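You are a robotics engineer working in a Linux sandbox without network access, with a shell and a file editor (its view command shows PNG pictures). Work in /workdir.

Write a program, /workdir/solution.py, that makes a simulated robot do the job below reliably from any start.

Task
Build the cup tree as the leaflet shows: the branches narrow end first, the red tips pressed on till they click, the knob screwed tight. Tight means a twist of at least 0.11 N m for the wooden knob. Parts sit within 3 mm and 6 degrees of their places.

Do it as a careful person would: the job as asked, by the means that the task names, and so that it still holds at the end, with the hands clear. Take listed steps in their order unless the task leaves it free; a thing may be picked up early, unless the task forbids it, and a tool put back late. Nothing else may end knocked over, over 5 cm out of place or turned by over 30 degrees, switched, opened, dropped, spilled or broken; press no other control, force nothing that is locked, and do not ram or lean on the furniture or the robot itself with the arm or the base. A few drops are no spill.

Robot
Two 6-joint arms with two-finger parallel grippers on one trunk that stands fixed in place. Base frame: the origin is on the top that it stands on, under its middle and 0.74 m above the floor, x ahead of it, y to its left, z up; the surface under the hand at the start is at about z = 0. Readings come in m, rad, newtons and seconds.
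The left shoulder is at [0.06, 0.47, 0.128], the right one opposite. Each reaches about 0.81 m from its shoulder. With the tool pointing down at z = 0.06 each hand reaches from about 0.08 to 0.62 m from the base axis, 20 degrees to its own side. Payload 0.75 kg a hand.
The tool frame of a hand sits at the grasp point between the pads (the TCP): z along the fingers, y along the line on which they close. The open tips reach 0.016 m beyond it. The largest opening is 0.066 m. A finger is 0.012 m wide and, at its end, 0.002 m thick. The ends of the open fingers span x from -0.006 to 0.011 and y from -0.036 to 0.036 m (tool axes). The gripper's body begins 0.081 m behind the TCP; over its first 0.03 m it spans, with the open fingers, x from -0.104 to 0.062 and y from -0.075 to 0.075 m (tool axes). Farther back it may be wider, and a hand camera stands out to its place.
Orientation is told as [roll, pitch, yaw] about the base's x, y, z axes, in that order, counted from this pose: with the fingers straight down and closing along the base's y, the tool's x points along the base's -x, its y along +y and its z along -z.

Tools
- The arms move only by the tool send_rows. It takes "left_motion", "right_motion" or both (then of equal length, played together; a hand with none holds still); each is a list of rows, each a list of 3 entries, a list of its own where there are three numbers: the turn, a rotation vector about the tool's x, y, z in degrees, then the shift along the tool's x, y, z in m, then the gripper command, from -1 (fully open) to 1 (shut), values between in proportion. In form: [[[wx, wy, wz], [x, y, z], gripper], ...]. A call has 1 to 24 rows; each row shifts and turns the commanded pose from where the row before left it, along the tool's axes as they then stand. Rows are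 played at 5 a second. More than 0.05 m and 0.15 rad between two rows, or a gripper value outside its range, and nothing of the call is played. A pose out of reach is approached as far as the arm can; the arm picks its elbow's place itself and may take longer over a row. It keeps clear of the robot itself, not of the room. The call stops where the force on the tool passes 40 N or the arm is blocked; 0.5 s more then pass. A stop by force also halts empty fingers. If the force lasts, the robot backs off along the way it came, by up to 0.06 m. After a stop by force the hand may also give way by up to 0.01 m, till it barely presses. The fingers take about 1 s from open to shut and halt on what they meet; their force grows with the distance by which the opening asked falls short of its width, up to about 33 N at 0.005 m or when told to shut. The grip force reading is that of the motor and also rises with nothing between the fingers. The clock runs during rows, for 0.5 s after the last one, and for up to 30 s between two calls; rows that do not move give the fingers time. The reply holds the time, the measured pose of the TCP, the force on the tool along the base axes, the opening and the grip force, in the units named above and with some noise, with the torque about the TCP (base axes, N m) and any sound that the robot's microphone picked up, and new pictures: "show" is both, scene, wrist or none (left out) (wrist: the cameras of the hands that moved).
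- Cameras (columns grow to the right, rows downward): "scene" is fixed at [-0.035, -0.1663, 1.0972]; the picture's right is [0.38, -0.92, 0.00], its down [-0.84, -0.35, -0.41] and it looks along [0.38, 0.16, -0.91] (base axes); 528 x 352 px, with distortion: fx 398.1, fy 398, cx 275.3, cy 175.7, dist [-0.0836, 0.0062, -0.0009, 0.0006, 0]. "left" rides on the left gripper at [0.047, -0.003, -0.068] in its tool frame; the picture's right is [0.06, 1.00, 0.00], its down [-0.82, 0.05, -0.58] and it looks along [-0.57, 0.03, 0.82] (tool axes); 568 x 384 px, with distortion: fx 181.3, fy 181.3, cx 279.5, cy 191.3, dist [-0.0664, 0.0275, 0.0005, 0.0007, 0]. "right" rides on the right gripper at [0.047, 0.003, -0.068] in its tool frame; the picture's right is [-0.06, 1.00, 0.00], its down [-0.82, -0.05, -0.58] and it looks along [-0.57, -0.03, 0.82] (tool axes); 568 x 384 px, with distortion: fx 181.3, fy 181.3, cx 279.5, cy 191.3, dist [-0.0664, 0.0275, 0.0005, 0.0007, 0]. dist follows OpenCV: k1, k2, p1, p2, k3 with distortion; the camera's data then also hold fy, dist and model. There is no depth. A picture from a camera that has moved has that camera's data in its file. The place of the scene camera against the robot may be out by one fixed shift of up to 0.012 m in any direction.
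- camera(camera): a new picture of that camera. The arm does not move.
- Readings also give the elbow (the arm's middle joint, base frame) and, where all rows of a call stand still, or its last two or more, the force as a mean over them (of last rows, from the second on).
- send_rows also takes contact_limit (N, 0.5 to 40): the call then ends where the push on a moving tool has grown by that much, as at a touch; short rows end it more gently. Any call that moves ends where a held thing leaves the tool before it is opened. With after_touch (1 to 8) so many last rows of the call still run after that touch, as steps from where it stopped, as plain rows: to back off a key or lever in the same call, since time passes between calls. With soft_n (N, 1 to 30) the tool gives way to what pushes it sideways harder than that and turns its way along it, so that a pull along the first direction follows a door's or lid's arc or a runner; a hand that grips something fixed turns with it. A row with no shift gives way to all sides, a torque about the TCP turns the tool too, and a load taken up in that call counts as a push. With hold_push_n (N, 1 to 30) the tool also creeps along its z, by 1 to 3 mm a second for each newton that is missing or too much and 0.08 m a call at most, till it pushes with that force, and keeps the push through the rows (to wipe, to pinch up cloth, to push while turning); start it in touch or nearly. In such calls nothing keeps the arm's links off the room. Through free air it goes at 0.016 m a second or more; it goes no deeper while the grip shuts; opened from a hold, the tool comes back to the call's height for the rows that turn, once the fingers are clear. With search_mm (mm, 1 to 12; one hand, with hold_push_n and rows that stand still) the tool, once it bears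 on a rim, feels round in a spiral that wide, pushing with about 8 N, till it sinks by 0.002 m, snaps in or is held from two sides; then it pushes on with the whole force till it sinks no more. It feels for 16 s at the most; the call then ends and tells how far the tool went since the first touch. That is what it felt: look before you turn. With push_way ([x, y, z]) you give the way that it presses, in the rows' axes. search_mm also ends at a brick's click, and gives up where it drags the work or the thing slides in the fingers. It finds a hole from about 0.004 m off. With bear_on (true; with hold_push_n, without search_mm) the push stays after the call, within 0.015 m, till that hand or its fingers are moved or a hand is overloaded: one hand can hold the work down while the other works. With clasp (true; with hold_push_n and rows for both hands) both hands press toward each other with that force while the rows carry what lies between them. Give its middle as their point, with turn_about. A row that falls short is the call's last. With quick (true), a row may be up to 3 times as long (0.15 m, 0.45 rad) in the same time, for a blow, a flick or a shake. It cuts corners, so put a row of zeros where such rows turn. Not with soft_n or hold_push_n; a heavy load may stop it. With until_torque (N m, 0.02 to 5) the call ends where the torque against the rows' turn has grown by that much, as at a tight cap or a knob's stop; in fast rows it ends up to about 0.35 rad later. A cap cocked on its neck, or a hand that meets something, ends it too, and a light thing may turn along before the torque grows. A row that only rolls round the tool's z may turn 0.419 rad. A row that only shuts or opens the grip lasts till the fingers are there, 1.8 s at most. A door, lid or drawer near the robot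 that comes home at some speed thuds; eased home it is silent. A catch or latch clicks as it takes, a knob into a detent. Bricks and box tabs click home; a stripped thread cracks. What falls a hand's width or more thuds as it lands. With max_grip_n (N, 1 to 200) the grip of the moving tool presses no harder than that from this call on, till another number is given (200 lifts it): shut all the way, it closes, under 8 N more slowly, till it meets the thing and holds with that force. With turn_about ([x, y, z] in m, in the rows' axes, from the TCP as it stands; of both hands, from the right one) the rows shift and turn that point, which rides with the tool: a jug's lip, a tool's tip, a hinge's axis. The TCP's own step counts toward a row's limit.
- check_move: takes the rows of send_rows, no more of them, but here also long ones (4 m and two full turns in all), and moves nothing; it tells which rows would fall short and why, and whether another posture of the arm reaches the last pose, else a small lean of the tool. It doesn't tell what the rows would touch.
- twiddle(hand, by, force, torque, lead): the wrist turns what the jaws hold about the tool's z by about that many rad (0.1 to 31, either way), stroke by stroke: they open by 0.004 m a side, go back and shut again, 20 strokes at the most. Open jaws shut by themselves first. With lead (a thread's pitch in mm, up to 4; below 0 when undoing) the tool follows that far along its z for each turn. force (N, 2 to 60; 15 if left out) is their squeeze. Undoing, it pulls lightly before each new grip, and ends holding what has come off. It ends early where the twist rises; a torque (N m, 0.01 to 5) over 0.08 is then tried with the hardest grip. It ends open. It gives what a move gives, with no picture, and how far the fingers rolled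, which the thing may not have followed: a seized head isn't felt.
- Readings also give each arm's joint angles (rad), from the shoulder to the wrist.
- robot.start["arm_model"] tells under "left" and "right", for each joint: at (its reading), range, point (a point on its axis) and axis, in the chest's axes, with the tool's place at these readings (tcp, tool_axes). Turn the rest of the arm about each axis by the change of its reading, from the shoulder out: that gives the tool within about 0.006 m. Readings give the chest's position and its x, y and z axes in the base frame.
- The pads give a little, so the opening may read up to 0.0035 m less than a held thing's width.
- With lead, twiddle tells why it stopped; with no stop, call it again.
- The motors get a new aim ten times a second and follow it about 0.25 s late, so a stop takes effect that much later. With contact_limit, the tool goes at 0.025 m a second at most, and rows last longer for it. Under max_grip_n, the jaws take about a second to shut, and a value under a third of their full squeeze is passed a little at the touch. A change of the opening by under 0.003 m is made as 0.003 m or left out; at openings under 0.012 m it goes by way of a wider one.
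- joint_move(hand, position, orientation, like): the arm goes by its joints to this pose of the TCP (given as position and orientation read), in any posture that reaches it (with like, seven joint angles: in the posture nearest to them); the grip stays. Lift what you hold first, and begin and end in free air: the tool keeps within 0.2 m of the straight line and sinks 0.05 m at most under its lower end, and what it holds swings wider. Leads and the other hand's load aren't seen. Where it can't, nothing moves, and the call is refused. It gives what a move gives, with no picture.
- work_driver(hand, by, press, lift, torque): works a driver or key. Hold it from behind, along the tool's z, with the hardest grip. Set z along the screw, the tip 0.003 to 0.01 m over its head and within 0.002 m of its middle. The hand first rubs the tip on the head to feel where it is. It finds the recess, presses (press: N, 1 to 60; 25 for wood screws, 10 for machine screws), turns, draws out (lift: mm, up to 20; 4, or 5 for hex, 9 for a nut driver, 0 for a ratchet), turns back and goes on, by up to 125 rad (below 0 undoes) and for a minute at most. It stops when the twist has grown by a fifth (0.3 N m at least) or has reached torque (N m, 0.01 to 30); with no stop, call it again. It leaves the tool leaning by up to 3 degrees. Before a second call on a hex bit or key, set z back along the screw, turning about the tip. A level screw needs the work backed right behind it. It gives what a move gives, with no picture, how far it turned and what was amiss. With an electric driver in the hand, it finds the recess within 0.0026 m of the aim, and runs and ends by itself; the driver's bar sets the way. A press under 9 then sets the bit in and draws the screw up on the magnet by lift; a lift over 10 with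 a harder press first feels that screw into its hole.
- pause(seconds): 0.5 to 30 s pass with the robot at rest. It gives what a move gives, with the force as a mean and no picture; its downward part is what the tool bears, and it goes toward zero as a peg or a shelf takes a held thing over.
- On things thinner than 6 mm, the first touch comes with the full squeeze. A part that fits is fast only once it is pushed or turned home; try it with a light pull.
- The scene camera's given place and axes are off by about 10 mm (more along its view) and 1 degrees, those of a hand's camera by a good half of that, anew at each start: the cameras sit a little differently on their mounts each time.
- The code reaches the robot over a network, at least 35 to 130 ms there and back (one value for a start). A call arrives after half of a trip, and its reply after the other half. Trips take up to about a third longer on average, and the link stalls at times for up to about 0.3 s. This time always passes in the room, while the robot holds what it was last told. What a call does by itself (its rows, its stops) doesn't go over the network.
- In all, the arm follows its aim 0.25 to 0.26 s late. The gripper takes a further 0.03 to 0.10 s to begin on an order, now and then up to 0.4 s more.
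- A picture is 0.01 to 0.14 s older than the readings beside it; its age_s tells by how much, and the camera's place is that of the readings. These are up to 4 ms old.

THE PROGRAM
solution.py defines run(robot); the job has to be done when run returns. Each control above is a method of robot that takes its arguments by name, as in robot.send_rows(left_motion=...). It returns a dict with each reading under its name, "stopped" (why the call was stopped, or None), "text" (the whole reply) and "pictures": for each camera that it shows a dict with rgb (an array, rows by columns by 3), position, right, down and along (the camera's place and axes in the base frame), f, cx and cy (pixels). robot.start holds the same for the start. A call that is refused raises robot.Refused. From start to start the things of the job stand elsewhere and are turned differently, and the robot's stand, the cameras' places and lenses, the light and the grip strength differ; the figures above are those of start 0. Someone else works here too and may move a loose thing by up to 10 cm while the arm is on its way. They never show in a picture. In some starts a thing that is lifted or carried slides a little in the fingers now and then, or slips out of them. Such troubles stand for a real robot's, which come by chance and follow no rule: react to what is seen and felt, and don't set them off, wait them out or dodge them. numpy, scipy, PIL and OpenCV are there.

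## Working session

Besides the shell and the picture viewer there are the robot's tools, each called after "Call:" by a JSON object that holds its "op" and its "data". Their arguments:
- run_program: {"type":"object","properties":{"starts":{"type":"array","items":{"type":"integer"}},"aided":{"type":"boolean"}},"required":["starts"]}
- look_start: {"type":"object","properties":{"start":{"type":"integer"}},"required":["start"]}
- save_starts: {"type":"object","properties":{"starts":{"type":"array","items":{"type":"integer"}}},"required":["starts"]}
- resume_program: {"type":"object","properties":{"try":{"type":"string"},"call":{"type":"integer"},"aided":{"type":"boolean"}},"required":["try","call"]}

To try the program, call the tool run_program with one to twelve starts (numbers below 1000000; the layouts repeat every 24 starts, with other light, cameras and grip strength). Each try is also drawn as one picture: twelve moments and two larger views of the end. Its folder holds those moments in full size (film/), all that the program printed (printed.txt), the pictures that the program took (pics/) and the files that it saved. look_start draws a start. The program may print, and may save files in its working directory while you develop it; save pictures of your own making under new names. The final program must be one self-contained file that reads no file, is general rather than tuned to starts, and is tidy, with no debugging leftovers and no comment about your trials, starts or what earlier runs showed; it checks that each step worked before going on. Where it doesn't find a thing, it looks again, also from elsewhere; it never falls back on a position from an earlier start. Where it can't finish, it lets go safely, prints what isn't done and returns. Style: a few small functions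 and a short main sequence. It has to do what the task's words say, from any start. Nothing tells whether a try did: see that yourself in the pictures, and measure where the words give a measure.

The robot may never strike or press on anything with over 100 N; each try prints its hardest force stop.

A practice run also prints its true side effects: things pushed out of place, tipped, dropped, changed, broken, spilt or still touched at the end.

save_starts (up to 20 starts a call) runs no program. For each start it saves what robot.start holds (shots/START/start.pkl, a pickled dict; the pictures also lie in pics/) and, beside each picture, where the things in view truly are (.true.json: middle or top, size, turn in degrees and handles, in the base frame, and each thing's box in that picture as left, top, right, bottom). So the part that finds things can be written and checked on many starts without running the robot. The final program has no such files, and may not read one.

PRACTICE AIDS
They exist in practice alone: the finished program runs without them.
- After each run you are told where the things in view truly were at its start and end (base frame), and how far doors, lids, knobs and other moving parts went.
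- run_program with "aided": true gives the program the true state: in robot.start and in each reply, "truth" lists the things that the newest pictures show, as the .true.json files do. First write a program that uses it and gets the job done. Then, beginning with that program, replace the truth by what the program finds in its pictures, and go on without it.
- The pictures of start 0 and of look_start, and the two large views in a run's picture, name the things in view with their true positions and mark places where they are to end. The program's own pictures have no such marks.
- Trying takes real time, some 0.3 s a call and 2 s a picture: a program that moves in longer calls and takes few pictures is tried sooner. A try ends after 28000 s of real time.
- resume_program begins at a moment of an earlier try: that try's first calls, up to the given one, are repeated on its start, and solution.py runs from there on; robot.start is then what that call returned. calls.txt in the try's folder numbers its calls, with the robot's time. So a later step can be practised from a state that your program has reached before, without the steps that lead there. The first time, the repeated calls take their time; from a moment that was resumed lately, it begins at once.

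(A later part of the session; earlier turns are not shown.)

```bash
cd /workdir && cat src/f_plan.py src/g_bench.py src/h_pick.py
```

```text
# ------------------------------------------------------------- finding a way

# Spheres (x, y, z, radius) that cover the gripper's body, and those of one finger.
BODY_SPHERES = np.array(
    [(x, y, -0.103, 0.024) for x in (-0.035, 0, 0.036) for y in (-0.053, -0.018, 0.018, 0.053)]
    + [(x, y, z, 0.027) for x in (-0.08, -0.055) for y in (-0.02, 0.02) for z in (-0.106, -0.135, -0.16)]
    + [(0.045, 0, -0.085, 0.022), (0, 0, -0.145, 0.055), (0, 0, -0.2, 0.048)])
FINGER_SPHERES = np.array([(0.0015, 0.002, 0.013, 0.004), (0.0065, 0.002, 0.013, 0.004), (0.003, 0.004, 0.005, 0.007),
                           (0.002, 0.005, -0.005, 0.01), (0, 0.007, -0.018, 0.014), (-0.002, 0.01, -0.037, 0.02),
                           (-0.002, 0.012, -0.06, 0.026)])
JOINT_WEIGHT = np.array([0.45, 0.45, 0.35, 0.16, 0.2, 0.1])
ROOM = 0.022


class Space:
    """The room that one arm has among obstacles, with this opening and what the hand holds."""

    def __init__(self, arm, obstacles, opening, carried=()):
        self.arm, self.obstacles = arm, obstacles
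        fingers = [(FINGER_SPHERES + [0, opening / 2, 0, 0]) * [1, side, 1, 1] for side in (-1, 1)]
        self.spheres = np.vstack([BODY_SPHERES, *fingers, *carried])

    def clearance(self, postures):
        """The least distance to the table or an obstacle for each posture."""
        elbow, wrist, p, R = self.arm.links(np.atleast_2d(postures))
        links = [elbow + (wrist - elbow) * t for t in (0, 0.2, 0.4, 0.6, 0.8)]
        centres = np.concatenate([p[:, None] + self.spheres[:, :3] @ R.transpose(0, 2, 1), np.stack(links, 1)], 1)
        radii = np.r_[self.spheres[:, 3], [0.048] * len(links)]
        gaps = [centres[..., 2]] + [thing.distance(centres) for thing in self.obstacles]
        return (np.min(gaps, 0) - radii).min(1)

    def room(self, poses):
        """Postures for a run of poses and the least clearance on it; -1 where the arm is not at ease."""
        postures = self.arm.through(poses)
        return postures, self.clearance(postures).min() if self.arm.ease(postures) > 0.04 else -1

    def route(self, start, goal):
        """The corners of a short clear way between two postures."""
        ends = np.array([start, goal])
        slack = np.minimum(self.clearance(ends) - 0.002, ROOM)

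        def clear(a, b):
            line = np.linspace(a, b, 2 + int(norm((b - a) * JOINT_WEIGHT) / 0.01))
            from_ends = np.linalg.norm((line[:, None] - ends) * JOINT_WEIGHT, axis=2)
            needed = np.minimum((slack + 0.15 * from_ends).min(1), ROOM)
            return self.arm.ease(line) > min(self.arm.ease(ends), 0.03) - 0.02 and (self.clearance(line) > needed).all()

        if clear(start, goal):
            return [goal]
        for spread in (0.25, 0.5, 0.8) * 3:
            nodes = np.vstack([ends, self._waypoints(ends, spread)])
            length = np.linalg.norm((nodes[:, None] - nodes) * JOINT_WEIGHT, axis=2) + 0.02
            checked = set()
            for _ in range(150):
                way, before = [1], dijkstra(length, indices=0, return_predecessors=True)[1]
                while way[0] > 0:
                    way.insert(0, before[way[0]])
                if way[0] < 0:
                    break
                for i, j in zip(way, way[1:]):
                    if (i, j) not in checked and not clear(nodes[i], nodes[j]):
                        length[i, j] = length[j, i] = 0
                        break
                    checked.add((i, j))
                else:
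                    return list(nodes[way[1:]])
        raise Trouble("no clear way for the arm")

    def _waypoints(self, ends, spread):
        backed = [self.arm.joints(pose + far * unit(way)) for pose in map(self.arm.tool, ends)
                  for way in (Z, -pose.z, *RNG.normal(0.5 * Z, 1, (3, 3))) for far in (0.03, 0.07, 0.13)]
        raised = [np.r_[end[0], end[1] - up, end[2] - bend, end[3:]] for end in ends for up in (0.2, 0.45) for bend in (0, 0.3)]
        between = ends[0] + RNG.random((80, 1)) * (ends[1] - ends[0]) + spread * RNG.normal(size=(80, 6))
        nodes = np.array([q for q in raised + backed + list(between) if self.arm.ease(q) > 0.03] + [ends[0]])
        return nodes[self.clearance(nodes) > ROOM / 2][:65]


def viewpoint(hand, target, distance, side, tilt, roll=0.0):
    """A tool pose whose camera has the target in the part of its picture that the fingers leave free."""
    R = about(2, side) @ about(1, tilt + np.pi) @ about(2, roll - np.pi / 2)
    return Pose(target - distance * R[:, 2], R @ about(0, -0.4)) @ hand.camera.inv


def vantages(hand, space, target, distance, most_tilt=0.9):
    """Postures with a view of the target from about this distance, those from right above first."""
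    tries = RNG.uniform([0.9 * distance, -np.pi, 0, -0.3], [1.25 * distance, np.pi, most_tilt, 0.3], (1500, 4))
    postures = [hand.arm.joints(viewpoint(hand, target, *t)) for t in tries[np.argsort(tries[:, 2])]]
    postures = np.array([q for q in postures if hand.arm.ease(q) > 0.1]).reshape(-1, 6)
    return postures[space.clearance(postures) > ROOM] if len(postures) else postures


Way = collections.namedtuple("Way", "merit spin tool postures roomy")


def best_way(space, target, hold, offsets, spins, liking=lambda tool, q: 0):
    """The best spin about the target's axis with which a tool that holds a part like this can bring it to
    each of these offsets from the target; None if there is none."""
    ways = []
    for spin in spins:
        tool = target.spun(spin) @ hold.inv
        postures, room = space.room([tool + offset for offset in offsets])
        if room > 0:
            ease = space.arm.ease(postures)
            merit = 100 * min(room, 0.012) + 4 * min(ease, 0.3) + liking(tool, postures[-1])
            ways.append(Way(merit, spin, tool, postures, room > 0.005 and ease > 0.15))
    return max(ways, key=lambda way: way.merit, default=None)


# ----------------------------------------------------------------- the bench

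HOME = np.array([0, -0.33, 1.59, 0, 1.9, 0])
ALL_THINGS = Block(Pose([0.5, 0, 0]), [1, 2, 0.54])
LOW_THINGS = Block(Pose([0.5, 0, 0]), [1, 2, 0.06])
BACK_OF_TABLE, STAND_AREA = 0.4, Chart((0.3, 0.05), 0.45, 0.005)
SURVEY_POINTS = np.array([[0.44, 0.34, 0], [0.44, 0.1, 0], [0.46, -0.18, 0], [0.17, -0.03, 0], [0.17, 0.22, 0]])


class Bench:
    """The hands, and what is known of the things on the table and of the job's progress."""

    def __init__(self, robot):
        self.hand, self.helper = Hand(robot, "left"), Hand(robot, "right")
        self.stand = self.first_place = self.holder = None
        self.leaflets, self.loose = [], []
        self.branches, self.tips, self.knob = {}, {}, None
        self.clicked, self.awkward, self.tight = set(), set(), False

    @property
    def tree(self):
        """The shape of the stand with what is on it, in the stand's frame."""
        parts = [*self.branches.values(), *self.tips.values(), self.knob]
        return STAND + [rod for part in parts if part for rod in part.rods]

    def surroundings(self, but=None):
        """All obstacles apart from the tree."""
        things = ROBOT + [Block(pose @ LEAFLET, LEAFLET_SIZE) for pose in self.leaflets]
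        things += [Block(self.holder + HOLDER_SIZE * Z / 2, HOLDER_SIZE)] if self.holder else []
        return things + [rod for part in self.loose if part is not but for rod in part.rods]

    def obstacles(self, but=None):
        return self.surroundings(but) + placed(self.tree, self.stand)

    def travel(self, hand, posture, obstacles=None):
        carried = hand.part.spheres if hand.part else ()
        space = Space(hand.arm, (obstacles or self.obstacles()) + [LOW_THINGS], hand.opening, carried)
        if not hand.follow(space.route(hand.aim, posture)):
            raise Trouble("the %s arm was stopped on its way" % hand.side)

    def fly(self, hand, posture):
        """Travel above all that may stand on the table, once the hand is up there."""
        low = self.stand and open_air(hand).clearance(hand.q)[0] < 0
        self.travel(hand, posture, self.obstacles() if low else ROBOT + [ALL_THINGS])

    def park(self, hand):
        if norm(hand.q - HOME) > 0.1:
            self.fly(hand, HOME)


def open_air(hand):
    return Space(hand.arm, ROBOT + [ALL_THINGS], FULL_OPENING, hand.part.spheres if hand.part else ())


def overview(bench, hand, point, distance):
    """A picture of a point on the table, taken from above all things."""
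    postures = vantages(hand, open_air(hand), point, distance)
    if not len(postures):
        return []
    bench.fly(hand, min(postures[:max(8, len(postures) // 2)], key=lambda q: abs(q[5])))
    return [hand.look_past()]


def look_round(bench, hand, point, count):
    """Pictures of a point from postures that differ as much as they can."""
    for distance in (0.28, 0.34, 0.42):
        postures = vantages(hand, open_air(hand), point, distance)
        if len(postures) > 20:
            break
    chosen, views = [hand.q], []
    for _ in range(min(count, len(postures))):
        apart = np.linalg.norm((postures[:, None] - chosen) * [1, 1, 1, 1, 1, 0.4], axis=2).min(1)
        chosen.append(postures[np.argmax(apart)])
    chosen = chosen[1:]
    while chosen:
        bench.fly(hand, chosen.pop(np.argmin([norm((q - hand.q) * JOINT_WEIGHT) for q in chosen])))
        views.append(hand.look_past())
    return views


def survey(bench):
    """Look the table over and find all things. The first time, the stand serves to correct the arm."""
    hand = bench.hand
    bench.park(bench.helper)
    views = [view for point in SURVEY_POINTS for view in overview(bench, hand, point, 0.43)]
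    rough = spot_stand(views, STAND_AREA) or bench.stand or Pose(SURVEY_POINTS.mean(0))
    views += look_round(bench, hand, rough @ STAND_MIDDLE, 6)
    rough = spot_stand(views, STAND_AREA)
    if rough is None:
        raise Trouble("the stand is not to be seen")
    if hand.calibrated:
        expected, bench.stand = bench.stand, locate_tree(bench, views, rough, np.pi / 2)
        if norm(bench.stand.p - expected.p) > 0.025:
            bench.first_place = Pose(bench.first_place.p + bench.stand.p - expected.p, bench.first_place.R)
        check_tree(bench, views)
    else:
        bench.stand = bench.first_place = calibrate(hand, views, rough)
    find_things(bench, views)


def call_helper(bench):
    """Correct the right arm by the stand too, so that both arms agree on where things are."""
    helper, arm = bench.helper, bench.helper.arm
    seen = calibrate(helper, look_round(bench, helper, bench.stand @ STAND_MIDDLE, 9), bench.stand)
    twist = wrap(bench.stand.yaw - seen.yaw, np.pi)
    arm.offsets[0] += arm.mirror * twist
    arm.shoulder = arm.shoulder + bench.stand.p - seen.turned(about(2, twist), arm.shoulder).p
    dbg('helper', deg(twist), mm(arm.shoulder))  #D


def locate_tree(bench, views, rough, doubt):
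    """The stand's pose, from a rough place and a yaw within `doubt` of that known."""
    guess = Pose(rough.p, bench.stand.R)
    guess = Fit([(view, ROUND_STAND, ()) for view in views], guess, guess.p, freedom([0.01 * X, 0.01 * Y]), (16, 6)).pose
    guess = best_yaw(views, bench.tree[len(ROUND_STAND):], guess, np.arange(-doubt, doubt, 0.06))
    fit = Fit([(view, bench.tree, ()) for view in views], guess, guess.p, freedom([0.003 * X, 0.003 * Y], [0.05 * Z]), (6,))
    dbg('locate', round(fit.match, 2), mm(fit.pose.p), deg(fit.pose.yaw))  #D
    if fit.match < 0.4:
        raise Trouble("the stand is not where it should be")
    return fit.pose


def fit_in_socket(sights, k):
    """Fit the branch in socket k, which has some play there, to (view, blockers) in the stand's frame."""
    seat = BRANCH_SEATS[k]
    free = freedom([*0.0004 * np.eye(3), 0.002 * seat.z], [0.04 * seat.R[:, 0], 0.015 * seat.R[:, 1]])
    return Fit([(view, BRANCH.shape[1:], STAND + blockers) for view, blockers in sights], seat, seat @ (SOCKET_DEPTH / 2 * Z), free)


def shows_colour(views, likeness, point):
    """Whether most of the pictures have a colour at this point."""
    pixels = [(view, view.project(point[None, None])) for view in views]
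    scores = [likeness(sample(tint(view), uv)).item() for view, uv in pixels if view.shows(uv[0])[0]]
    dbg('colour', np.round(np.sort(scores), 1))  #D
    return len(scores) > 0 and np.median(scores) > 0.4


def check_tree(bench, views):
    """Bring what is known of the tree up to date with the pictures."""
    local = [(view.moved_to(bench.stand.inv @ view.pose), []) for view in views]
    fits = [fit_in_socket(local, k) for k in range(4)]
    tips = [Part(TIP, fit.pose @ BRANCH_END @ Pose(-TIP_DEPTH * Z)) for fit in fits]
    dbg('tree', [round(float(fit.match), 2) for fit in fits])  #D
    bench.tips = {k: tip for k, tip in enumerate(tips) if shows_colour(views, redness, bench.stand @ tip.middle)}
    bench.branches = {k: Part(BRANCH, fit.pose) for k, fit in enumerate(fits)
                      if k in bench.tips or fit.match > (0.4 if k in bench.branches else 0.5)}
    bench.clicked &= set(bench.tips)
    on_top = shows_colour(views, woodiness, bench.stand @ ((STUD_TOP + 0.012) * Z))
    bench.knob = (bench.knob or Part(KNOB, KNOB_STARTED)) if on_top else None
    bench.tight &= on_top


def on_table(views, kind, pose):
    """Fit an upright part's place on the table."""
    return Fit([(view, kind.shape, ()) for view in views], pose, pose.p, freedom([0.004 * X, 0.004 * Y]), (5,))


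def find_things(bench, views):
    bench.leaflets = [pose for pose in spot_leaflets(views, TABLE) if pose.p[0] > BACK_OF_TABLE]

    def in_the_open(pose):
        behind = [leaflet.inv @ pose.p for leaflet in bench.leaflets]
        return pose.p[0] > -0.03 and not any(x > 0 and abs(y) < 0.21 + 1.5 * x for x, y, _ in behind)

    holders = [pose for pose in spot_holders(views, TABLE) if in_the_open(pose)]
    row = [rod for slot in SLOTS for rod in placed(BRANCH.shape, slot)]
    bench.holder, bench.loose = (holders or [None])[0], []
    if bench.holder:
        rough = Fit([(view, row, ()) for view in views], bench.holder, bench.holder.p, freedom([0.002 * X, 0.002 * Y], [0.02 * Z]), (4,)).pose
        fits = [on_table(views, BRANCH, rough @ slot) for slot in SLOTS]
        dbg('branches', [round(float(f.match), 2) for f in fits])  #D
        bench.loose += [Part(BRANCH, fit.pose) for fit in fits if fit.match > 0.4]
    tips = [pose for pose in spot_tips(views, TABLE) if in_the_open(pose)]
    bench.loose += [Part(TIP, pose) for pose in tips[:4 - len(bench.tips)]]
    knobs = [on_table(views, KNOB, pose) for pose in spot_knobs(views, TABLE) if in_the_open(pose)]
    if knobs and not bench.knob:
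        bench.loose.append(Part(KNOB, max(knobs, key=lambda fit: fit.match).pose))
    dbg('found', [(p.kind.name[:3], *np.round(p.pose.p[:2], 3).tolist()) for p in bench.loose], [np.round(p.p[:2], 2).tolist() for p in bench.leaflets])  #D


# ------------------------------------------------- picking up and putting down

LEAN = np.radians(20)
LEANS = np.radians([20, 35, -20, 50, -35])
ALL_ROUND = np.radians(np.arange(0, 360, 10))


def leaning(kind, lean=LEAN):
    """A hold (the part's pose in the tool's frame) that leans the part's lower end into the camera's sight."""
    return Pose(PAD, about(1, lean + np.pi)) @ Pose(-kind.grasp * Z)


def on_roll_axis(hand, grasp):
    """A hold that keeps a thing's axis on that of the wrist's last joint."""
    return hand.arm.bias.inv @ Pose((PAD[2] + grasp) * Z, about(1, np.pi))


def usual_hold(hand, kind):
    return on_roll_axis(hand, kind.grasp) if kind is KNOB else leaning(kind)


def way_to_take(bench, hand, part, hold):
    space = Space(hand.arm, bench.obstacles(but=part), part.kind.width + 0.019)

    def liking(tool, q):
        headroom = space.room([tool + 0.08 * Z, tool + 0.105 * Z, tool + 0.13 * Z])[1]
        return 30 * np.clip(headroom, 0, ROOM) - 0.1 * abs(q[5]) - 0.2 * abs(q[3])

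    return best_way(space, part.pose, hold, [0.06 * Z, 0.03 * Z, 0.003 * Z], ALL_ROUND, liking)


def pick(bench, hand, part, hold):
    """Take a loose part, looking at it on the way down, and lift it."""
    kind, way = part.kind, way_to_take(bench, hand, part, hold)
    if way is None:
        raise Trouble("the %s hand cannot get at the %s" % (hand.side, kind.name))
    hand.set_opening(kind.width + 0.019)
    bench.travel(hand, way.postures[0])
    others = [rod for other in bench.loose if other is not part for rod in other.rods]
    for height in (0.06, 0.025):
        hand.settle(part.pose.spun(way.spin) @ hold.inv + height * Z, within=0.003)
        fit = Fit([(hand.look(), kind.shape, others)], part.pose, part.pose @ (kind.grasp * Z),
                  freedom([0.005 * X, 0.005 * Y, 0.001 * Z], [0.005 * X, 0.005 * Y]), (16, 5))
        dbg('see', kind.name, round(fit.match, 2), fit.count, mm(fit.pose.p - part.pose.p))  #D
        if fit.match < 0.4:
            raise Trouble("the %s is not where it was" % kind.name)
        part.pose = part.pose + (fit.pose @ (kind.grasp * Z) - part.pose @ (kind.grasp * Z)) * [1, 1, 0]
    hand.settle(part.pose.spun(way.spin) @ hold.inv)
    hand.set_opening(0)
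    dbg('grip', hand.opening, 'spin', deg(way.spin), round(way.merit, 2))  #D
    if abs(hand.opening - kind.width) > 0.003:
        raise Trouble("the fingers did not close on the %s" % kind.name)
    bench.loose.remove(part)
    part.pose = hand.pose.inv @ part.pose
    part.guess, part.views, part.balked, hand.part = part.pose + (hold.p - part.pose.p) * Y, [], False, part
    rise(hand, 0.03)
    rise(hand, 0.04)
    check_hold(hand, hand.look())


def rise(hand, height):
    if not hand.shift(height * Z, 0.012):
        raise Trouble("the %s hand was stopped as it rose" % hand.side)


def play_in_fingers(kind, shift, tilt):
    """The motions of a part between the pads. The knob's round head doesn't show its tilt."""
    return freedom([shift * X, 0.0007 * Y, shift * Z], [0.006 * X, (0.006 if kind is KNOB else tilt) * Y, 0.006 * Z])


def check_hold(hand, view):
    """Measure anew how the part lies in the fingers."""
    part = hand.part
    sight = (view.moved_to(hand.camera), part.kind.shape, ())
    small, large = play_in_fingers(part.kind, 0.0015, 0.025), play_in_fingers(part.kind, 0.004, 0.1)
    firm, slid = Fit([sight], part.pose, PAD, 0.3 * small, (2,)), Fit([sight], part.pose, PAD, large, (24, 8))
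    if slid.match > firm.match + 0.1:
        part.guess, part.views = slid.pose, []
    part.views.append(sight)
    fit = Fit(part.views, part.guess, PAD, small, (6,))
    dbg('hold', *np.round([firm.match, slid.match, fit.match], 2), len(part.views), mm(fit.pose.p), mm(slid.pose.p - fit.pose.p), deg(np.arctan2(-fit.pose.z[0], -fit.pose.z[2])))  #D
    part.pose = fit.pose


def let_go(hand, back):
    """Open the fingers round what they hold and draw them back."""
    width, hand.part = hand.opening, None
    hand.set_opening(width + 0.016)
    hand.shift(back, 0.012)


def put_down(bench, hand, places):
    """Stand the held part on the table, at the first of these places that the hand can get to."""
    part = hand.part
    space = Space(hand.arm, bench.obstacles(), part.kind.width + 0.016)
    ways = ((place, best_way(space, place, part.pose, [0.05 * Z, 0.003 * Z], ALL_ROUND, lambda tool, q: -0.1 * norm(q - hand.q)))
            for place in places)
    place, way = next(((place, way) for place, way in ways if way and way.roomy), (None, None))
    if way is None:
        raise Trouble("there is no place to put the %s down" % part.kind.name)
    bench.travel(hand, way.postures[0])
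    check_hold(hand, hand.look())
    above = place.spun(way.spin) @ part.pose.inv + 0.005 * Z
    hand.creep(above, -Z, part.pose.p)
    hand.nudge(above + -hand.feed(above, -Z, 0.012, 0.003) * Z)
    part.pose = (hand.pose @ part.pose).upright
    bench.loose.append(part)
    let_go(hand, 0.06 * Z)


def free_places(bench, part, hand):
    """Clear places for a part that this hand reaches and where the left hand can take it well, the best first."""
    points = Chart((0.27, 0.2), 0.33, 0.03).points.reshape(-1, 3)
    room = np.min([thing.distance(points + 0.01 * Z) for thing in bench.obstacles()], 0)
    room = np.minimum(room, np.linalg.norm(points - bench.stand.p, axis=1) - 0.13)
    reach = np.max([np.linalg.norm((points - h.arm.shoulder)[:, :2], axis=1) for h in (hand, bench.hand)], 0)
    cost = 3 * np.maximum(0.07 - room, 0) + 3 * np.maximum(reach - 0.52, 0) + 0.1 * np.linalg.norm(points - hand.pose.p, axis=1)
    for k in [k for k in np.argsort(cost) if room[k] > 0.02 and 0.05 < points[k, 0] < 0.5][:60]:
        way = way_to_take(bench, bench.hand, Part(part.kind, Pose(points[k])), usual_hold(bench.hand, part.kind))
        if way and way.roomy:
            yield Pose(points[k])


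def put_back(bench):
    """Stand the held branch in an empty slot of the holder."""
    hand = bench.hand
    slots = [bench.holder @ slot for slot in SLOTS] if bench.holder else []
    mouths = [slot + SLOT_DEPTH * Z for slot in slots if all(norm(part.pose.p - slot.p) > 0.02 for part in bench.loose)]
    space = Space(hand.arm, bench.obstacles(), BRANCH.width + 0.016)
    ways = [(best_way(space, mouth, hand.part.pose, [0.03 * Z, 0 * Z, -SLOT_DEPTH * Z], ALL_ROUND), mouth) for mouth in mouths]
    way, mouth = max(ways, key=lambda pair: pair[0].merit if pair[0] else -9, default=(None, None))
    if way is None:
        raise Trouble("there is no slot to put the branch back in")

    def locate():
        check_hold(hand, hand.look())
        return mouth

    slide_on(bench, way, locate, SLOT_DEPTH, lambda mouth: sunk(hand, mouth) > ENGAGED)
    bench.loose.append(Part(BRANCH, mouth + -SLOT_DEPTH * Z))
    let_go(hand, 0.05 * Z)


def put_away(bench):
    """Empty both hands."""
    for hand in (bench.helper, bench.hand):
        if hand.part and hand.part.kind is BRANCH:
            put_back(bench)
        elif hand.part:
            put_down(bench, hand, free_places(bench, hand.part, hand))
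    bench.park(bench.helper)


def ways_to_bring(bench, part):
    """For each hand and lean with which a part can be taken at all: merit, hand, lean."""
    for hand, lean in itertools.product((bench.hand, bench.helper), LEANS):
        way = way_to_take(bench, hand, part, leaning(part.kind, lean))
        if way:
            yield way.merit - 2 * abs(lean - LEAN) - 0.4 * (hand is bench.helper), hand, lean


def bring(bench, part):
    """Move a part that is far off, or close to the tree, to where the left hand can take it in the usual way."""
    _, hand, lean = max(ways_to_bring(bench, part), key=lambda way: way[0], default=(0, None, 0))
    dbg('bring', hand and hand.side, deg(lean))  #D
    if hand is None:
        raise Trouble("neither hand can get at the %s" % part.kind.name)
    if hand is bench.helper:
        bench.park(bench.hand)
        if not hand.calibrated:
            call_helper(bench)
    pick(bench, hand, part, leaning(part.kind, lean))
    put_down(bench, hand, free_places(bench, part, hand))
    bench.park(bench.helper)


def fetch(bench, kind):
    """Take a loose part of this kind into the left hand, unless it holds one."""
    hand, hold = bench.hand, usual_hold(bench.hand, kind)
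    if hand.part and hand.part.kind is kind and not hand.part.balked:
        return
    put_away(bench)
    parts = [part for part in bench.loose if part.kind is kind]
    if not parts:
        raise Trouble("no loose %s is to be seen" % kind.name)
    ways = [way_to_take(bench, hand, part, hold) for part in parts]
    merits = [way.merit if way else -9 for way in ways]
    part = parts[np.argmax(merits)]
    if max(merits) < 0.6:
        bring(bench, part)
    pick(bench, hand, part, hold)
```

```bash
cd /workdir && cat src/i_build.py src/j_knob.py src/z_main.py
```

```text
# ------------------------------------------------------------------ the stand

NEAR_STAND = freedom([0.003 * X, 0.003 * Y, 0.0004 * Z], [0.006 * X, 0.006 * Y, 0.02 * Z])
POST_GRASP, POST_WIDTH = 0.188, 0.0214


def see_stand(bench):
    """Look at the stand from where the hand is. Returns the picture and the stand's pose as it shows there."""
    hand, guess = bench.hand, bench.stand
    view = hand.look()
    blockers = placed(bench.tree[len(STAND):], guess)
    if hand.part:
        check_hold(hand, view)
        blockers += placed(hand.part.rods, hand.pose)
    fit = Fit([(view, STAND, blockers)], guess, guess @ STAND_MIDDLE, NEAR_STAND)
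    dbg('stand', round(fit.match, 2), fit.count, mm(fit.pose @ STAND_MIDDLE - guess @ STAND_MIDDLE), deg(rotvec(fit.pose.R @ guess.R.T)))  #D
    if fit.match < 0.45:
        raise Trouble("the stand is not where it was")
    bench.stand = Pose(fit.pose @ STAND_MIDDLE, fit.pose.R).upright
    return view, fit.pose


def over_post(bench, opening):
    """The hand's room for work on the top of the post."""
    sides = [rod for part in [*bench.branches.values(), *bench.tips.values()] for rod in part.rods]
    return Space(bench.hand.arm, bench.surroundings() + placed(STAND[-4:] + sides, bench.stand), opening)


def way_to_post(bench, shift, angle):
    """How to take the post for this shift and turn: the hold and the way. A post too far off for
    upright fingers is taken with leaning ones; these can only shift it."""
    leaned = [Pose(PAD, about(1, lean + np.pi)) @ Pose(-POST_GRASP * Z) for lean in (-0.3, 0.3, -0.6, 0.6)]
    for hold in [on_roll_axis(bench.hand, POST_GRASP)] + leaned:
        way = best_way(over_post(bench, 0.044), bench.stand, hold, [0.03 * Z, 0 * Z, shift + 0.015 * Z], ALL_ROUND,
                       lambda tool, q: -abs(q[5] + angle / 2))
        if way:
            return hold, way
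    raise Trouble("the hand cannot get at the post")


def place_in_reach(bench, grasp):
    """The place nearest to the stand's first one that is clear of other things, and where the hand
    can take something on the post at this height with upright fingers."""
    hand, home = bench.hand, bench.first_place
    points = Chart(home.p, 0.2, 0.005).points.reshape(-1, 3)
    room = np.min([thing.distance(points + 0.005 * Z) for thing in bench.surroundings()], 0) - BASE_RADIUS
    shift = np.linalg.norm(points - home.p, axis=1)
    for k in np.argsort(shift + (shift > 0.001) * 1.5 * np.maximum(0.04 - room, 0) + (room < 0.012)):
        outwards = about(2, bearing(points[k] - hand.arm.shoulder))
        if hand.arm.ease(hand.arm.joints(Pose(points[k] + 0.03 * Z, outwards) @ on_roll_axis(hand, grasp).inv)) > 0.15:
            return Pose(points[k], home.R)
    raise Trouble("there is no place for the stand within reach")


def move_stand(bench, goal, within=0.015):
    """Take the stand by its post, take up its weight, and turn and shift it to the goal."""
    hand = bench.hand
    for _ in range(4):
        angle = wrap(goal.yaw - bench.stand.yaw)
        if abs(angle) < 0.14 and norm(goal.p - bench.stand.p) < within:
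            return
        put_away(bench)
        hold, way = way_to_post(bench, goal.p - bench.stand.p, angle)
        hand.set_opening(0.044)
        bench.travel(hand, way.postures[0])
        grasp = see_stand(bench)[1] @ (POST_GRASP * Z)
        hand.settle(Pose(grasp - POST_GRASP * Z, bench.stand.R).spun(way.spin) @ hold.inv, within=0.0012)
        hand.set_opening(0)
        if abs(hand.opening - POST_WIDTH) > 0.004:
            raise Trouble("the fingers did not close on the post")
        rest, start = hand.aimed, hand.pose
        while hand.pose.p[2] < start.p[2] + 0.002 and hand.aimed.p[2] < rest.p[2] + 0.02:
            rise(hand, 0.004)
        lift = hand.aimed.p[2] - rest.p[2]
        dbg('lifted', mm(hand.pose.p - start.p), mm(lift), np.round(hand.force, 1), hand.opening, 'angle', deg(angle), 'shift', mm(goal.p - bench.stand.p), np.round(hand.q, 2))  #D
        hand.shift(goal.p - bench.stand.p, 0.006)
        if hand.pose.z[2] < -0.99:
            hand.roll(np.clip(hand.aim[5] + angle, -2.9, 2.9), 0.15)
        hand.shift(-lift * Z, 0.004)
        carried = hand.pose @ start.inv @ bench.stand
        bench.stand = Pose(carried @ (POST_GRASP * Z), carried.R).upright
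        let_go(hand, 0.03 * Z)
        dbg('expect', mm(bench.stand.p), deg(bench.stand.yaw))  #D
        bench.stand = locate_tree(bench, [hand.look()], bench.stand, 0.2 + 0.4 * abs(angle))
        bench.awkward.clear()
    raise Trouble("the stand does not go where it should")


# ------------------------------------------------------ the branches and tips

SPINS = np.radians(np.arange(130, 231, 10))
SPOTS = np.array([(x, y, 0) for x in np.arange(-4, 4.1, 0.25) for y in np.arange(-4, 4.1, 0.25)]) / 1000
ENGAGED = 0.006
STEEPER, FIRM_SHOVE = np.radians(16), 55
FINGER_END = Pose([0.004, 0, 0.017], about(1, np.pi))


def around_socket(bench, stand, k, opening):
    """The hand's room for work at socket k, with the stand like this."""
    others = [part for parts in (bench.branches, bench.tips) for j, part in parts.items() if j != k]
    return Space(bench.hand.arm, bench.surroundings() + placed(STAND + [rod for part in others for rod in part.rods], stand), opening)


def way_to_fit(bench, stand, kind, k, hold):
    """The best way to bring a part held like this to its place at socket k."""
    mouth, depth = (stand @ SOCKETS[k], SOCKET_DEPTH) if kind is BRANCH else (stand @ BRANCH_SEATS[k] @ BRANCH_END, TIP_DEPTH)
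    return best_way(around_socket(bench, stand, k, kind.width + 0.016), mouth, hold, np.outer([0.03, 0, -depth - 0.002], mouth.z),
                    SPINS, lambda tool, q: -4 * (tool.z[2] + 0.9))


def way_to_press(bench, stand, k):
    """The best way to press on the tip of branch k with shut fingers. They press more steeply than the
    branch runs, which keeps the stand from tipping or sliding."""
    target = Pose(stand @ TIP_SEATS[k] @ (TIP.length * Z), (stand @ SOCKETS[k]).R @ about(1, STEEPER))
    return best_way(around_socket(bench, stand, k, 0), target, FINGER_END, np.outer([0.025, 0, -0.006], target.z), ALL_ROUND,
                    lambda tool, q: 0.5 * tool.R[:, 0] @ target.R[:, 0])


def handy_sockets(bench, stand, kind, sockets):
    """Those of the sockets that the hand can serve well with the stand like this: socket to merit."""
    ways = {k: way_to_fit(bench, stand, kind, k, leaning(kind)) for k in sockets}
    return {k: way.merit for k, way in ways.items()
            if way and way.roomy and way.merit > 1.6 and (kind is BRANCH or way_to_press(bench, stand, k))}


def next_socket(bench, kind, sockets):
    """One of these sockets that the hand can serve, a lower one first, after turning the stand if need be."""
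    handy = handy_sockets(bench, bench.stand, kind, sockets - bench.awkward)
    if not handy:
        place = place_in_reach(bench, POST_GRASP)
        turned = [place.spun(yaw) for yaw in np.radians(np.arange(0, 360, 15))]
        merits = np.array([sum(handy_sockets(bench, stand, kind, sockets).values()) for stand in turned])
        steady = merits + 0.3 * (np.roll(merits, 1) + np.roll(merits, -1))
        steady[0] += 1.6 * (kind is TIP)
        steady[[abs(wrap(stand.yaw - bench.stand.yaw)) < 0.4 for stand in turned]] = 0
        dbg('yaws', np.round(merits, 1))  #D
        move_stand(bench, turned[np.argmax(steady * (merits > 0))])
        handy = handy_sockets(bench, bench.stand, kind, sockets)
    if not handy:
        raise Trouble("the hand cannot get at the sockets that are left")
    dbg('handy', {k: round(float(m), 2) for k, m in handy.items()})  #D
    return max(handy, key=lambda k: handy[k] - k % 2)


def see_branch(bench, k, sights):
    """Fit the branch in socket k to a new picture and the earlier sights of it. Returns its pose."""
    hand, (view, stand) = bench.hand, see_stand(bench)
    sights.append((view.moved_to(stand.inv @ view.pose), placed(hand.part.rods, stand.inv @ hand.pose) if hand.part else []))
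    fit = fit_in_socket(sights, k)
    dbg('branch', k, round(fit.match, 2), fit.count, 'foot', mm(BRANCH_SEATS[k].inv @ fit.pose.p), 'end', mm(BRANCH_SEATS[k].inv @ (fit.pose @ (0.09 * Z))))  #D
    if fit.match < 0.5:
        raise Trouble("the branch is not in its socket")
    bench.branches[k] = Part(BRANCH, fit.pose)
    return stand @ fit.pose


def line_up(hand, way, locate):
    """Bring the held part close before its place, whose mouth `locate` finds by sight. Returns the mouth."""
    hand.settle((locate() @ Pose(0.01 * Z)).spun(way.spin) @ hand.part.pose.inv, hand.part.pose.p, 0.002)
    return locate()


def peck(hand, mouth, spin, depth):
    """Feed the held part into the mouth to this depth, or until it meets something.
    Returns where its end has got to, in the mouth's frame."""
    hold, gap = hand.part.pose, 0.0025
    start = (mouth @ Pose(gap * Z)).spun(spin) @ hold.inv
    hand.creep(start, -mouth.z, hold.p)
    dbg('crept', mm(mouth.inv @ (hand.pose @ hold.p)))  #D
    gone = hand.feed(start, -mouth.z, gap + min(depth, ENGAGED), 0.0035)
    if gone >= gap + ENGAGED:
        gone = hand.feed(start, -mouth.z, gap + depth - 0.0015, 0.006, gone)
    end = mouth.inv @ (hand.pose @ hold.p)
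    dbg('peck', mm(end))  #D
    return end


def nearness(a, b, width):
    return np.exp(-0.5 * ((a - b) ** 2).sum(-1) / width ** 2)


def slide_on(bench, way, locate, depth, is_on):
    """Bring the held part to its place and slide it in or on, until `is_on` says so of the mouth.
    After each meeting with a rim, it is tried at the spot that is then the likeliest."""
    hand, chance = bench.hand, nearness(SPOTS, 0, 0.0015)
    bench.travel(hand, way.postures[0])
    for attempt in range(12):
        if attempt % 3 == 0:
            mouth = line_up(hand, way, locate)
        spot = SPOTS[np.argmax(nearness(SPOTS[:, None], SPOTS, 0.001) @ chance)]
        dbg('spot', mm(spot))  #D
        end = spot + peck(hand, mouth @ Pose(spot), way.spin, depth)
        if is_on(mouth):
            return
        chance *= 1 - 0.85 * nearness(SPOTS, end * [1, 1, 0], 0.0012)
        hand.steer(hand.pose + (0.009 - end[2]) * mouth.z, touching=True)
    hand.part.balked = True
    hand.shift(0.025 * mouth.z)
    raise Trouble("the %s does not go on" % hand.part.kind.name)


def sunk(hand, mouth):
    """How far the held part's end is past the mouth."""
    return -(mouth.inv @ (hand.pose @ hand.part.pose.p))[2]


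def take_for(bench, kind, k):
    """Fetch a part for socket k. Returns the way to it with the part as it then lies in the fingers."""
    hand = bench.hand
    fetch(bench, kind)
    way = way_to_fit(bench, bench.stand, kind, k, hand.part.pose)
    if way is None:
        bench.awkward.add(k)
        raise Trouble("the %s cannot be brought to its place as it is held" % kind.name)
    return way


def fit_branch(bench, k):
    hand = bench.hand
    slide_on(bench, take_for(bench, BRANCH, k), lambda: see_stand(bench)[1] @ SOCKETS[k], SOCKET_DEPTH,
             lambda mouth: sunk(hand, mouth) > ENGAGED - 0.001)
    let_go(hand, -0.035 * hand.pose.z)
    see_branch(bench, k, [])


def fit_tip(bench, k):
    hand, sights = bench.hand, []

    def is_on(mouth):
        if sunk(hand, mouth) > ENGAGED - 0.001:
            check_hold(hand, hand.look())
        if (hand.pose @ hand.part.pose).z @ mouth.z < 0.97:
            hand.part.balked = True
            hand.shift(0.03 * mouth.z)
            raise Trouble("the red tip has turned in the fingers")
        return sunk(hand, mouth) > ENGAGED - 0.001

    way = take_for(bench, TIP, k)
    hand.heard = []
    slide_on(bench, way, lambda: see_branch(bench, k, sights) @ BRANCH_END, TIP_DEPTH, is_on)
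    bench.tips[k] = Part(TIP, bench.stand.inv @ hand.pose @ hand.part.pose)
    if "snap" in hand.heard:
        bench.clicked.add(k)
    let_go(hand, -0.03 * hand.pose.z)


def see_tip(bench, k):
    """Look at the tip on branch k. Returns the middle of its top."""
    view, stand = see_stand(bench)
    guess = stand @ bench.tips[k].pose
    free = freedom([0.002 * guess.R[:, 0], 0.002 * guess.R[:, 1], 0.002 * guess.z], 0.02 * guess.R.T[:2])
    fit = Fit([(view, TIP.shape, ())], guess, guess.p, free, (10, 4))
    dbg('tip', k, round(fit.match, 2), fit.count, mm((stand @ TIP_SEATS[k]).inv @ fit.pose.p))  #D
    if fit.match < 0.5 or not shows_colour([view], redness, fit.pose @ (TIP.length / 2 * Z)):
        raise Trouble("the red tip is not on its branch")
    bench.tips[k].pose = stand.inv @ fit.pose
    return fit.pose @ (TIP.length * Z)


def push_tip(bench, k, way, forces):
    """Set the shut fingers on the tip and push with each of these forces, until it clicks. True if it did."""
    hand, push, upward = bench.hand, way.tool.z, bench.stand.R @ SOCKETS[k].R[:, 0]

    def before_tip(gap):
        return way.tool + (see_tip(bench, k) + 0.001 * upward - gap * push - way.tool @ FINGER_END.p)

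    hand.settle(before_tip(0.011), FINGER_END.p, 0.002)
    start = before_tip(0.003)
    hand.creep(start, push, FINGER_END.p)
    hand.heard = []
    hand.feed(start, push, 0.014, 0.003)
    rest, give = hand.aim, hand.give(FINGER_END.p, push)
    for force in forces:
        if "snap" in hand.heard or not hand.follow([rest + force * give], touching=True):
            break
        dbg('  press', force, mm((hand.pose @ FINGER_END.p - start @ FINGER_END.p) @ (bench.stand @ SOCKETS[k]).R), np.round(hand.force @ (bench.stand @ SOCKETS[k]).R, 1), hand.heard)  #D
    hand.slide(start + -0.022 * push, 0.01)
    dbg('CLICK' if "snap" in hand.heard else 'NO CLICK', k, force)  #D
    return "snap" in hand.heard


def press_tip(bench, k):
    """Press on the tip ever harder, and at last with one firm shove, until it clicks."""
    hand, way = bench.hand, way_to_press(bench, bench.stand, k)
    if way is None:
        bench.awkward.add(k)
        raise Trouble("the hand cannot press that tip")
    put_away(bench)
    hand.set_opening(0)
    bench.travel(hand, way.postures[0])
    if not (push_tip(bench, k, way, range(10, 46, 5)) or push_tip(bench, k, way, [FIRM_SHOVE])):
        print("A tip took a firm shove without a click; it seems to be home already.")
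    bench.clicked.add(k)
    see_tip(bench, k)


# ------------------------------------------------------------------ the knob

THREAD_PITCH, STROKE_START, STROKE_END = 0.00125, 2.8, -2.5
SEATING_TORQUE, TIGHT_TORQUE, FINAL_TORQUE = 0.12, 0.2, 0.28
BEARING_FORCE, TEST_PULL = 6, 4
KNOB_OPENING = 0.048


def way_to_screw(bench, stand, hold):
    space = over_post(bench, KNOB_OPENING)
    return best_way(space, stand @ KNOB_SEAT, hold, [0.03 * Z, 0 * Z], ALL_ROUND, lambda tool, q: -0.2 * abs(q[5] - 2.4))


def ready_stand(bench):
    """Put the stand back as it stood, or as near to that as lets the hand turn a knob on it."""
    place = place_in_reach(bench, POST_TOP + KNOB.grasp)
    move_stand(bench, place, 0.007 if norm(place.p - bench.first_place.p) > 0.001 else 0.015)


def twist(hand):
    """The torque with which the hand turns against what it holds."""
    return -np.array(hand.reply[hand.side + "_wrist_torque"]) @ hand.pose.z


def bear_and_turn(hand, rest, angles, **options):
    """Roll the wrist through these angles, bearing down on the knob so that the stand stays put."""
    posture = hand.posture_for(rest) + hand.give(PAD, -BEARING_FORCE * Z)
    return hand.loosely([np.r_[posture[:5], angle] for angle in angles], **options)


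def stroke(hand, rest):
    """Turn the gripped knob as far as the wrist goes. True if it seems to have come to its seat."""
    for angles in np.array_split(np.linspace(hand.q[5], STROKE_END, 41)[1:], 2):
        going = bear_and_turn(hand, rest, angles, until_torque=SEATING_TORQUE)
        dbg('stroke', going, mm(hand.pose.p - rest.p), np.round(hand.force, 1), round(twist(hand), 2), round(hand.q[5], 2), hand.opening)  #D
        if not going or twist(hand) > SEATING_TORQUE:
            return True
    return False


def start_knob(bench):
    """Set the knob on the stud and give it a first turn. A light pull tells whether the thread has taken."""
    hand = bench.hand
    fetch(bench, KNOB)
    way = way_to_screw(bench, bench.stand, hand.part.pose)
    if way is None:
        raise Trouble("the knob cannot be brought to the post")

    def is_on(mouth):
        dbg('knob sunk', mm(sunk(hand, mouth)), np.round(hand.force, 1))  #D
        first = hand.aim[5]
        stroke(hand, hand.pose)
        turned = hand.pose
        hand.nudge(turned, hand.give(PAD, TEST_PULL * Z))
        fast = hand.pose.p[2] - turned.p[2] < 0.002
        dbg('fast', fast, mm(hand.pose.p - turned.p), mm(sunk(hand, mouth)))  #D
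        if fast:
            hand.nudge(turned)
        else:
            hand.roll(first, 0.3)
        return fast

    slide_on(bench, way, lambda: Pose(see_stand(bench)[1] @ (STUD_TOP * Z), bench.stand.R), ENGAGED, is_on)
    bench.knob = Part(KNOB, KNOB_STARTED)
    let_go(hand, 0.02 * Z)


def see_knob(bench):
    """Look at the knob on the post. Returns the middle of its foot."""
    view = bench.hand.look()
    bench.stand = locate_tree(bench, [view], bench.stand, 0.6)
    guess = bench.stand @ bench.knob.pose
    fit = Fit([(view, KNOB.shape, ())], guess, guess.p, freedom([0.002 * X, 0.002 * Y, 0.001 * Z]), (10, 4))
    dbg('knob', round(fit.match, 2), fit.count, mm(bench.stand.inv @ fit.pose.p))  #D
    if fit.match < 0.3 or not shows_colour([view], woodiness, fit.pose @ (KNOB.grasp * Z)):
        raise Trouble("the knob is not on the post")
    return fit.pose.p


def final_twist(hand, rest):
    """Turn on in small steps until the twist is ample. Returns the twist that was held for two steps."""
    twists = [0.0]
    for angle in hand.q[5] - 0.025 * np.arange(1, 13):
        bear_and_turn(hand, rest, [angle] * (len(SWINGS) + 1))
        twists.append(twist(hand))
        if min(twists[-2:]) > FINAL_TORQUE:
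            break
    dbg('twists', np.round(twists, 2), round(hand.q[5], 2))  #D
    return np.minimum(twists[1:], twists[:-1]).max()


def tighten_knob(bench):
    """Screw the knob down stroke by stroke, with a new grip for each, until it is tight."""
    hand, hold = bench.hand, usual_hold(bench.hand, KNOB)
    way = way_to_screw(bench, bench.stand, hold)
    if way is None:
        raise Trouble("the hand cannot get at the knob")
    hand.set_opening(KNOB_OPENING)
    bench.travel(hand, way.postures[0])
    hand.roll(STROKE_START, 0.4)
    facing = about(2, (hand.pose @ hold).yaw)
    for strokes in range(14):
        if strokes % 3 == 0:
            rest = Pose(see_knob(bench), facing) @ hold.inv
            hand.creep(rest, -Z, PAD)
        hand.set_opening(0)
        if abs(hand.opening - KNOB.width) > 0.004:
            raise Trouble("the fingers did not close on the knob")
        bench.tight = stroke(hand, rest) and final_twist(hand, rest) > TIGHT_TORQUE
        hand.nudge(hand.pose)
        if bench.tight:
            return let_go(hand, 0.03 * Z)
        sink = min(THREAD_PITCH * (STROKE_START - hand.q[5]) / (2 * np.pi), bench.knob.pose.p[2] - POST_TOP)
        bench.knob.pose, rest = bench.knob.pose + -sink * Z, rest + -sink * Z
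        hand.set_opening(KNOB_OPENING)
        hand.roll(STROKE_START, 0.4)
        hand.nudge(rest)
    raise Trouble("the knob does not get tight")


# ------------------------------------------------------------------- the job

ALL_SOCKETS, ROUNDS = set(range(4)), 10


def left_to_do(bench):
    jobs = [(4 - len(bench.branches), "%d of the branches not in"), (4 - len(bench.clicked), "%d of the red tips not pressed on")]
    return [words % count for count, words in jobs if count] + ["the knob not tight"] * (not bench.tight)


def build(bench):
    while len(bench.branches) < 4:
        fit_branch(bench, next_socket(bench, BRANCH, ALL_SOCKETS - set(bench.branches)))
    while len(bench.clicked) < 4:
        k = next_socket(bench, TIP, ALL_SOCKETS - bench.clicked)
        if k not in bench.tips:
            fit_tip(bench, k)
        if k not in bench.clicked:
            press_tip(bench, k)
    if not bench.knob:
        ready_stand(bench)
        start_knob(bench)
    tighten_knob(bench)


def back_off(bench):
    """Draw the hands back from what they were working on, and up as far as that is plainly clear."""
    for hand in (bench.hand, bench.helper):
        if bench.stand and open_air(hand).clearance(hand.q)[0] < 0:
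            if not hand.part:
                hand.set_opening(min(hand.opening + 0.012, FULL_OPENING))
            space = Space(hand.arm, bench.obstacles(), hand.opening, hand.part.spheres if hand.part else ())
            least = min(space.clearance(hand.q)[0] - 0.002, ROOM)
            for way in (unit(Z - hand.pose.z), Z, Z, Z, Z, Z):
                postures = hand.arm.through(straight(hand.aimed, hand.aimed + 0.035 * way, 0.012))
                if hand.arm.ease(postures) > 0 and space.clearance(postures[-1])[0] > least:
                    hand.play(postures[1:])
                if open_air(hand).clearance(hand.q)[0] > 0:
                    break


def attempt(robot, step, *arguments):
    """Take a step. False if it met with trouble."""
    try:
        step(*arguments)
        return True
    except (Trouble, robot.Refused) as trouble:
        print("Trouble:", trouble)
        dbg("Trouble:", trouble)  #D
        return False


def run(robot):
    bench = Bench(robot)
    for _ in range(ROUNDS):
        surveyed = attempt(robot, survey, bench)
        if surveyed and not left_to_do(bench):
            break
        if not (surveyed and attempt(robot, build, bench)):
            attempt(robot, back_off, bench)
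    attempt(robot, put_away, bench)
    attempt(robot, bench.park, bench.hand)
    print("Not done: " + ", ".join(left_to_do(bench)) if left_to_do(bench) else "The cup tree is built.")
```

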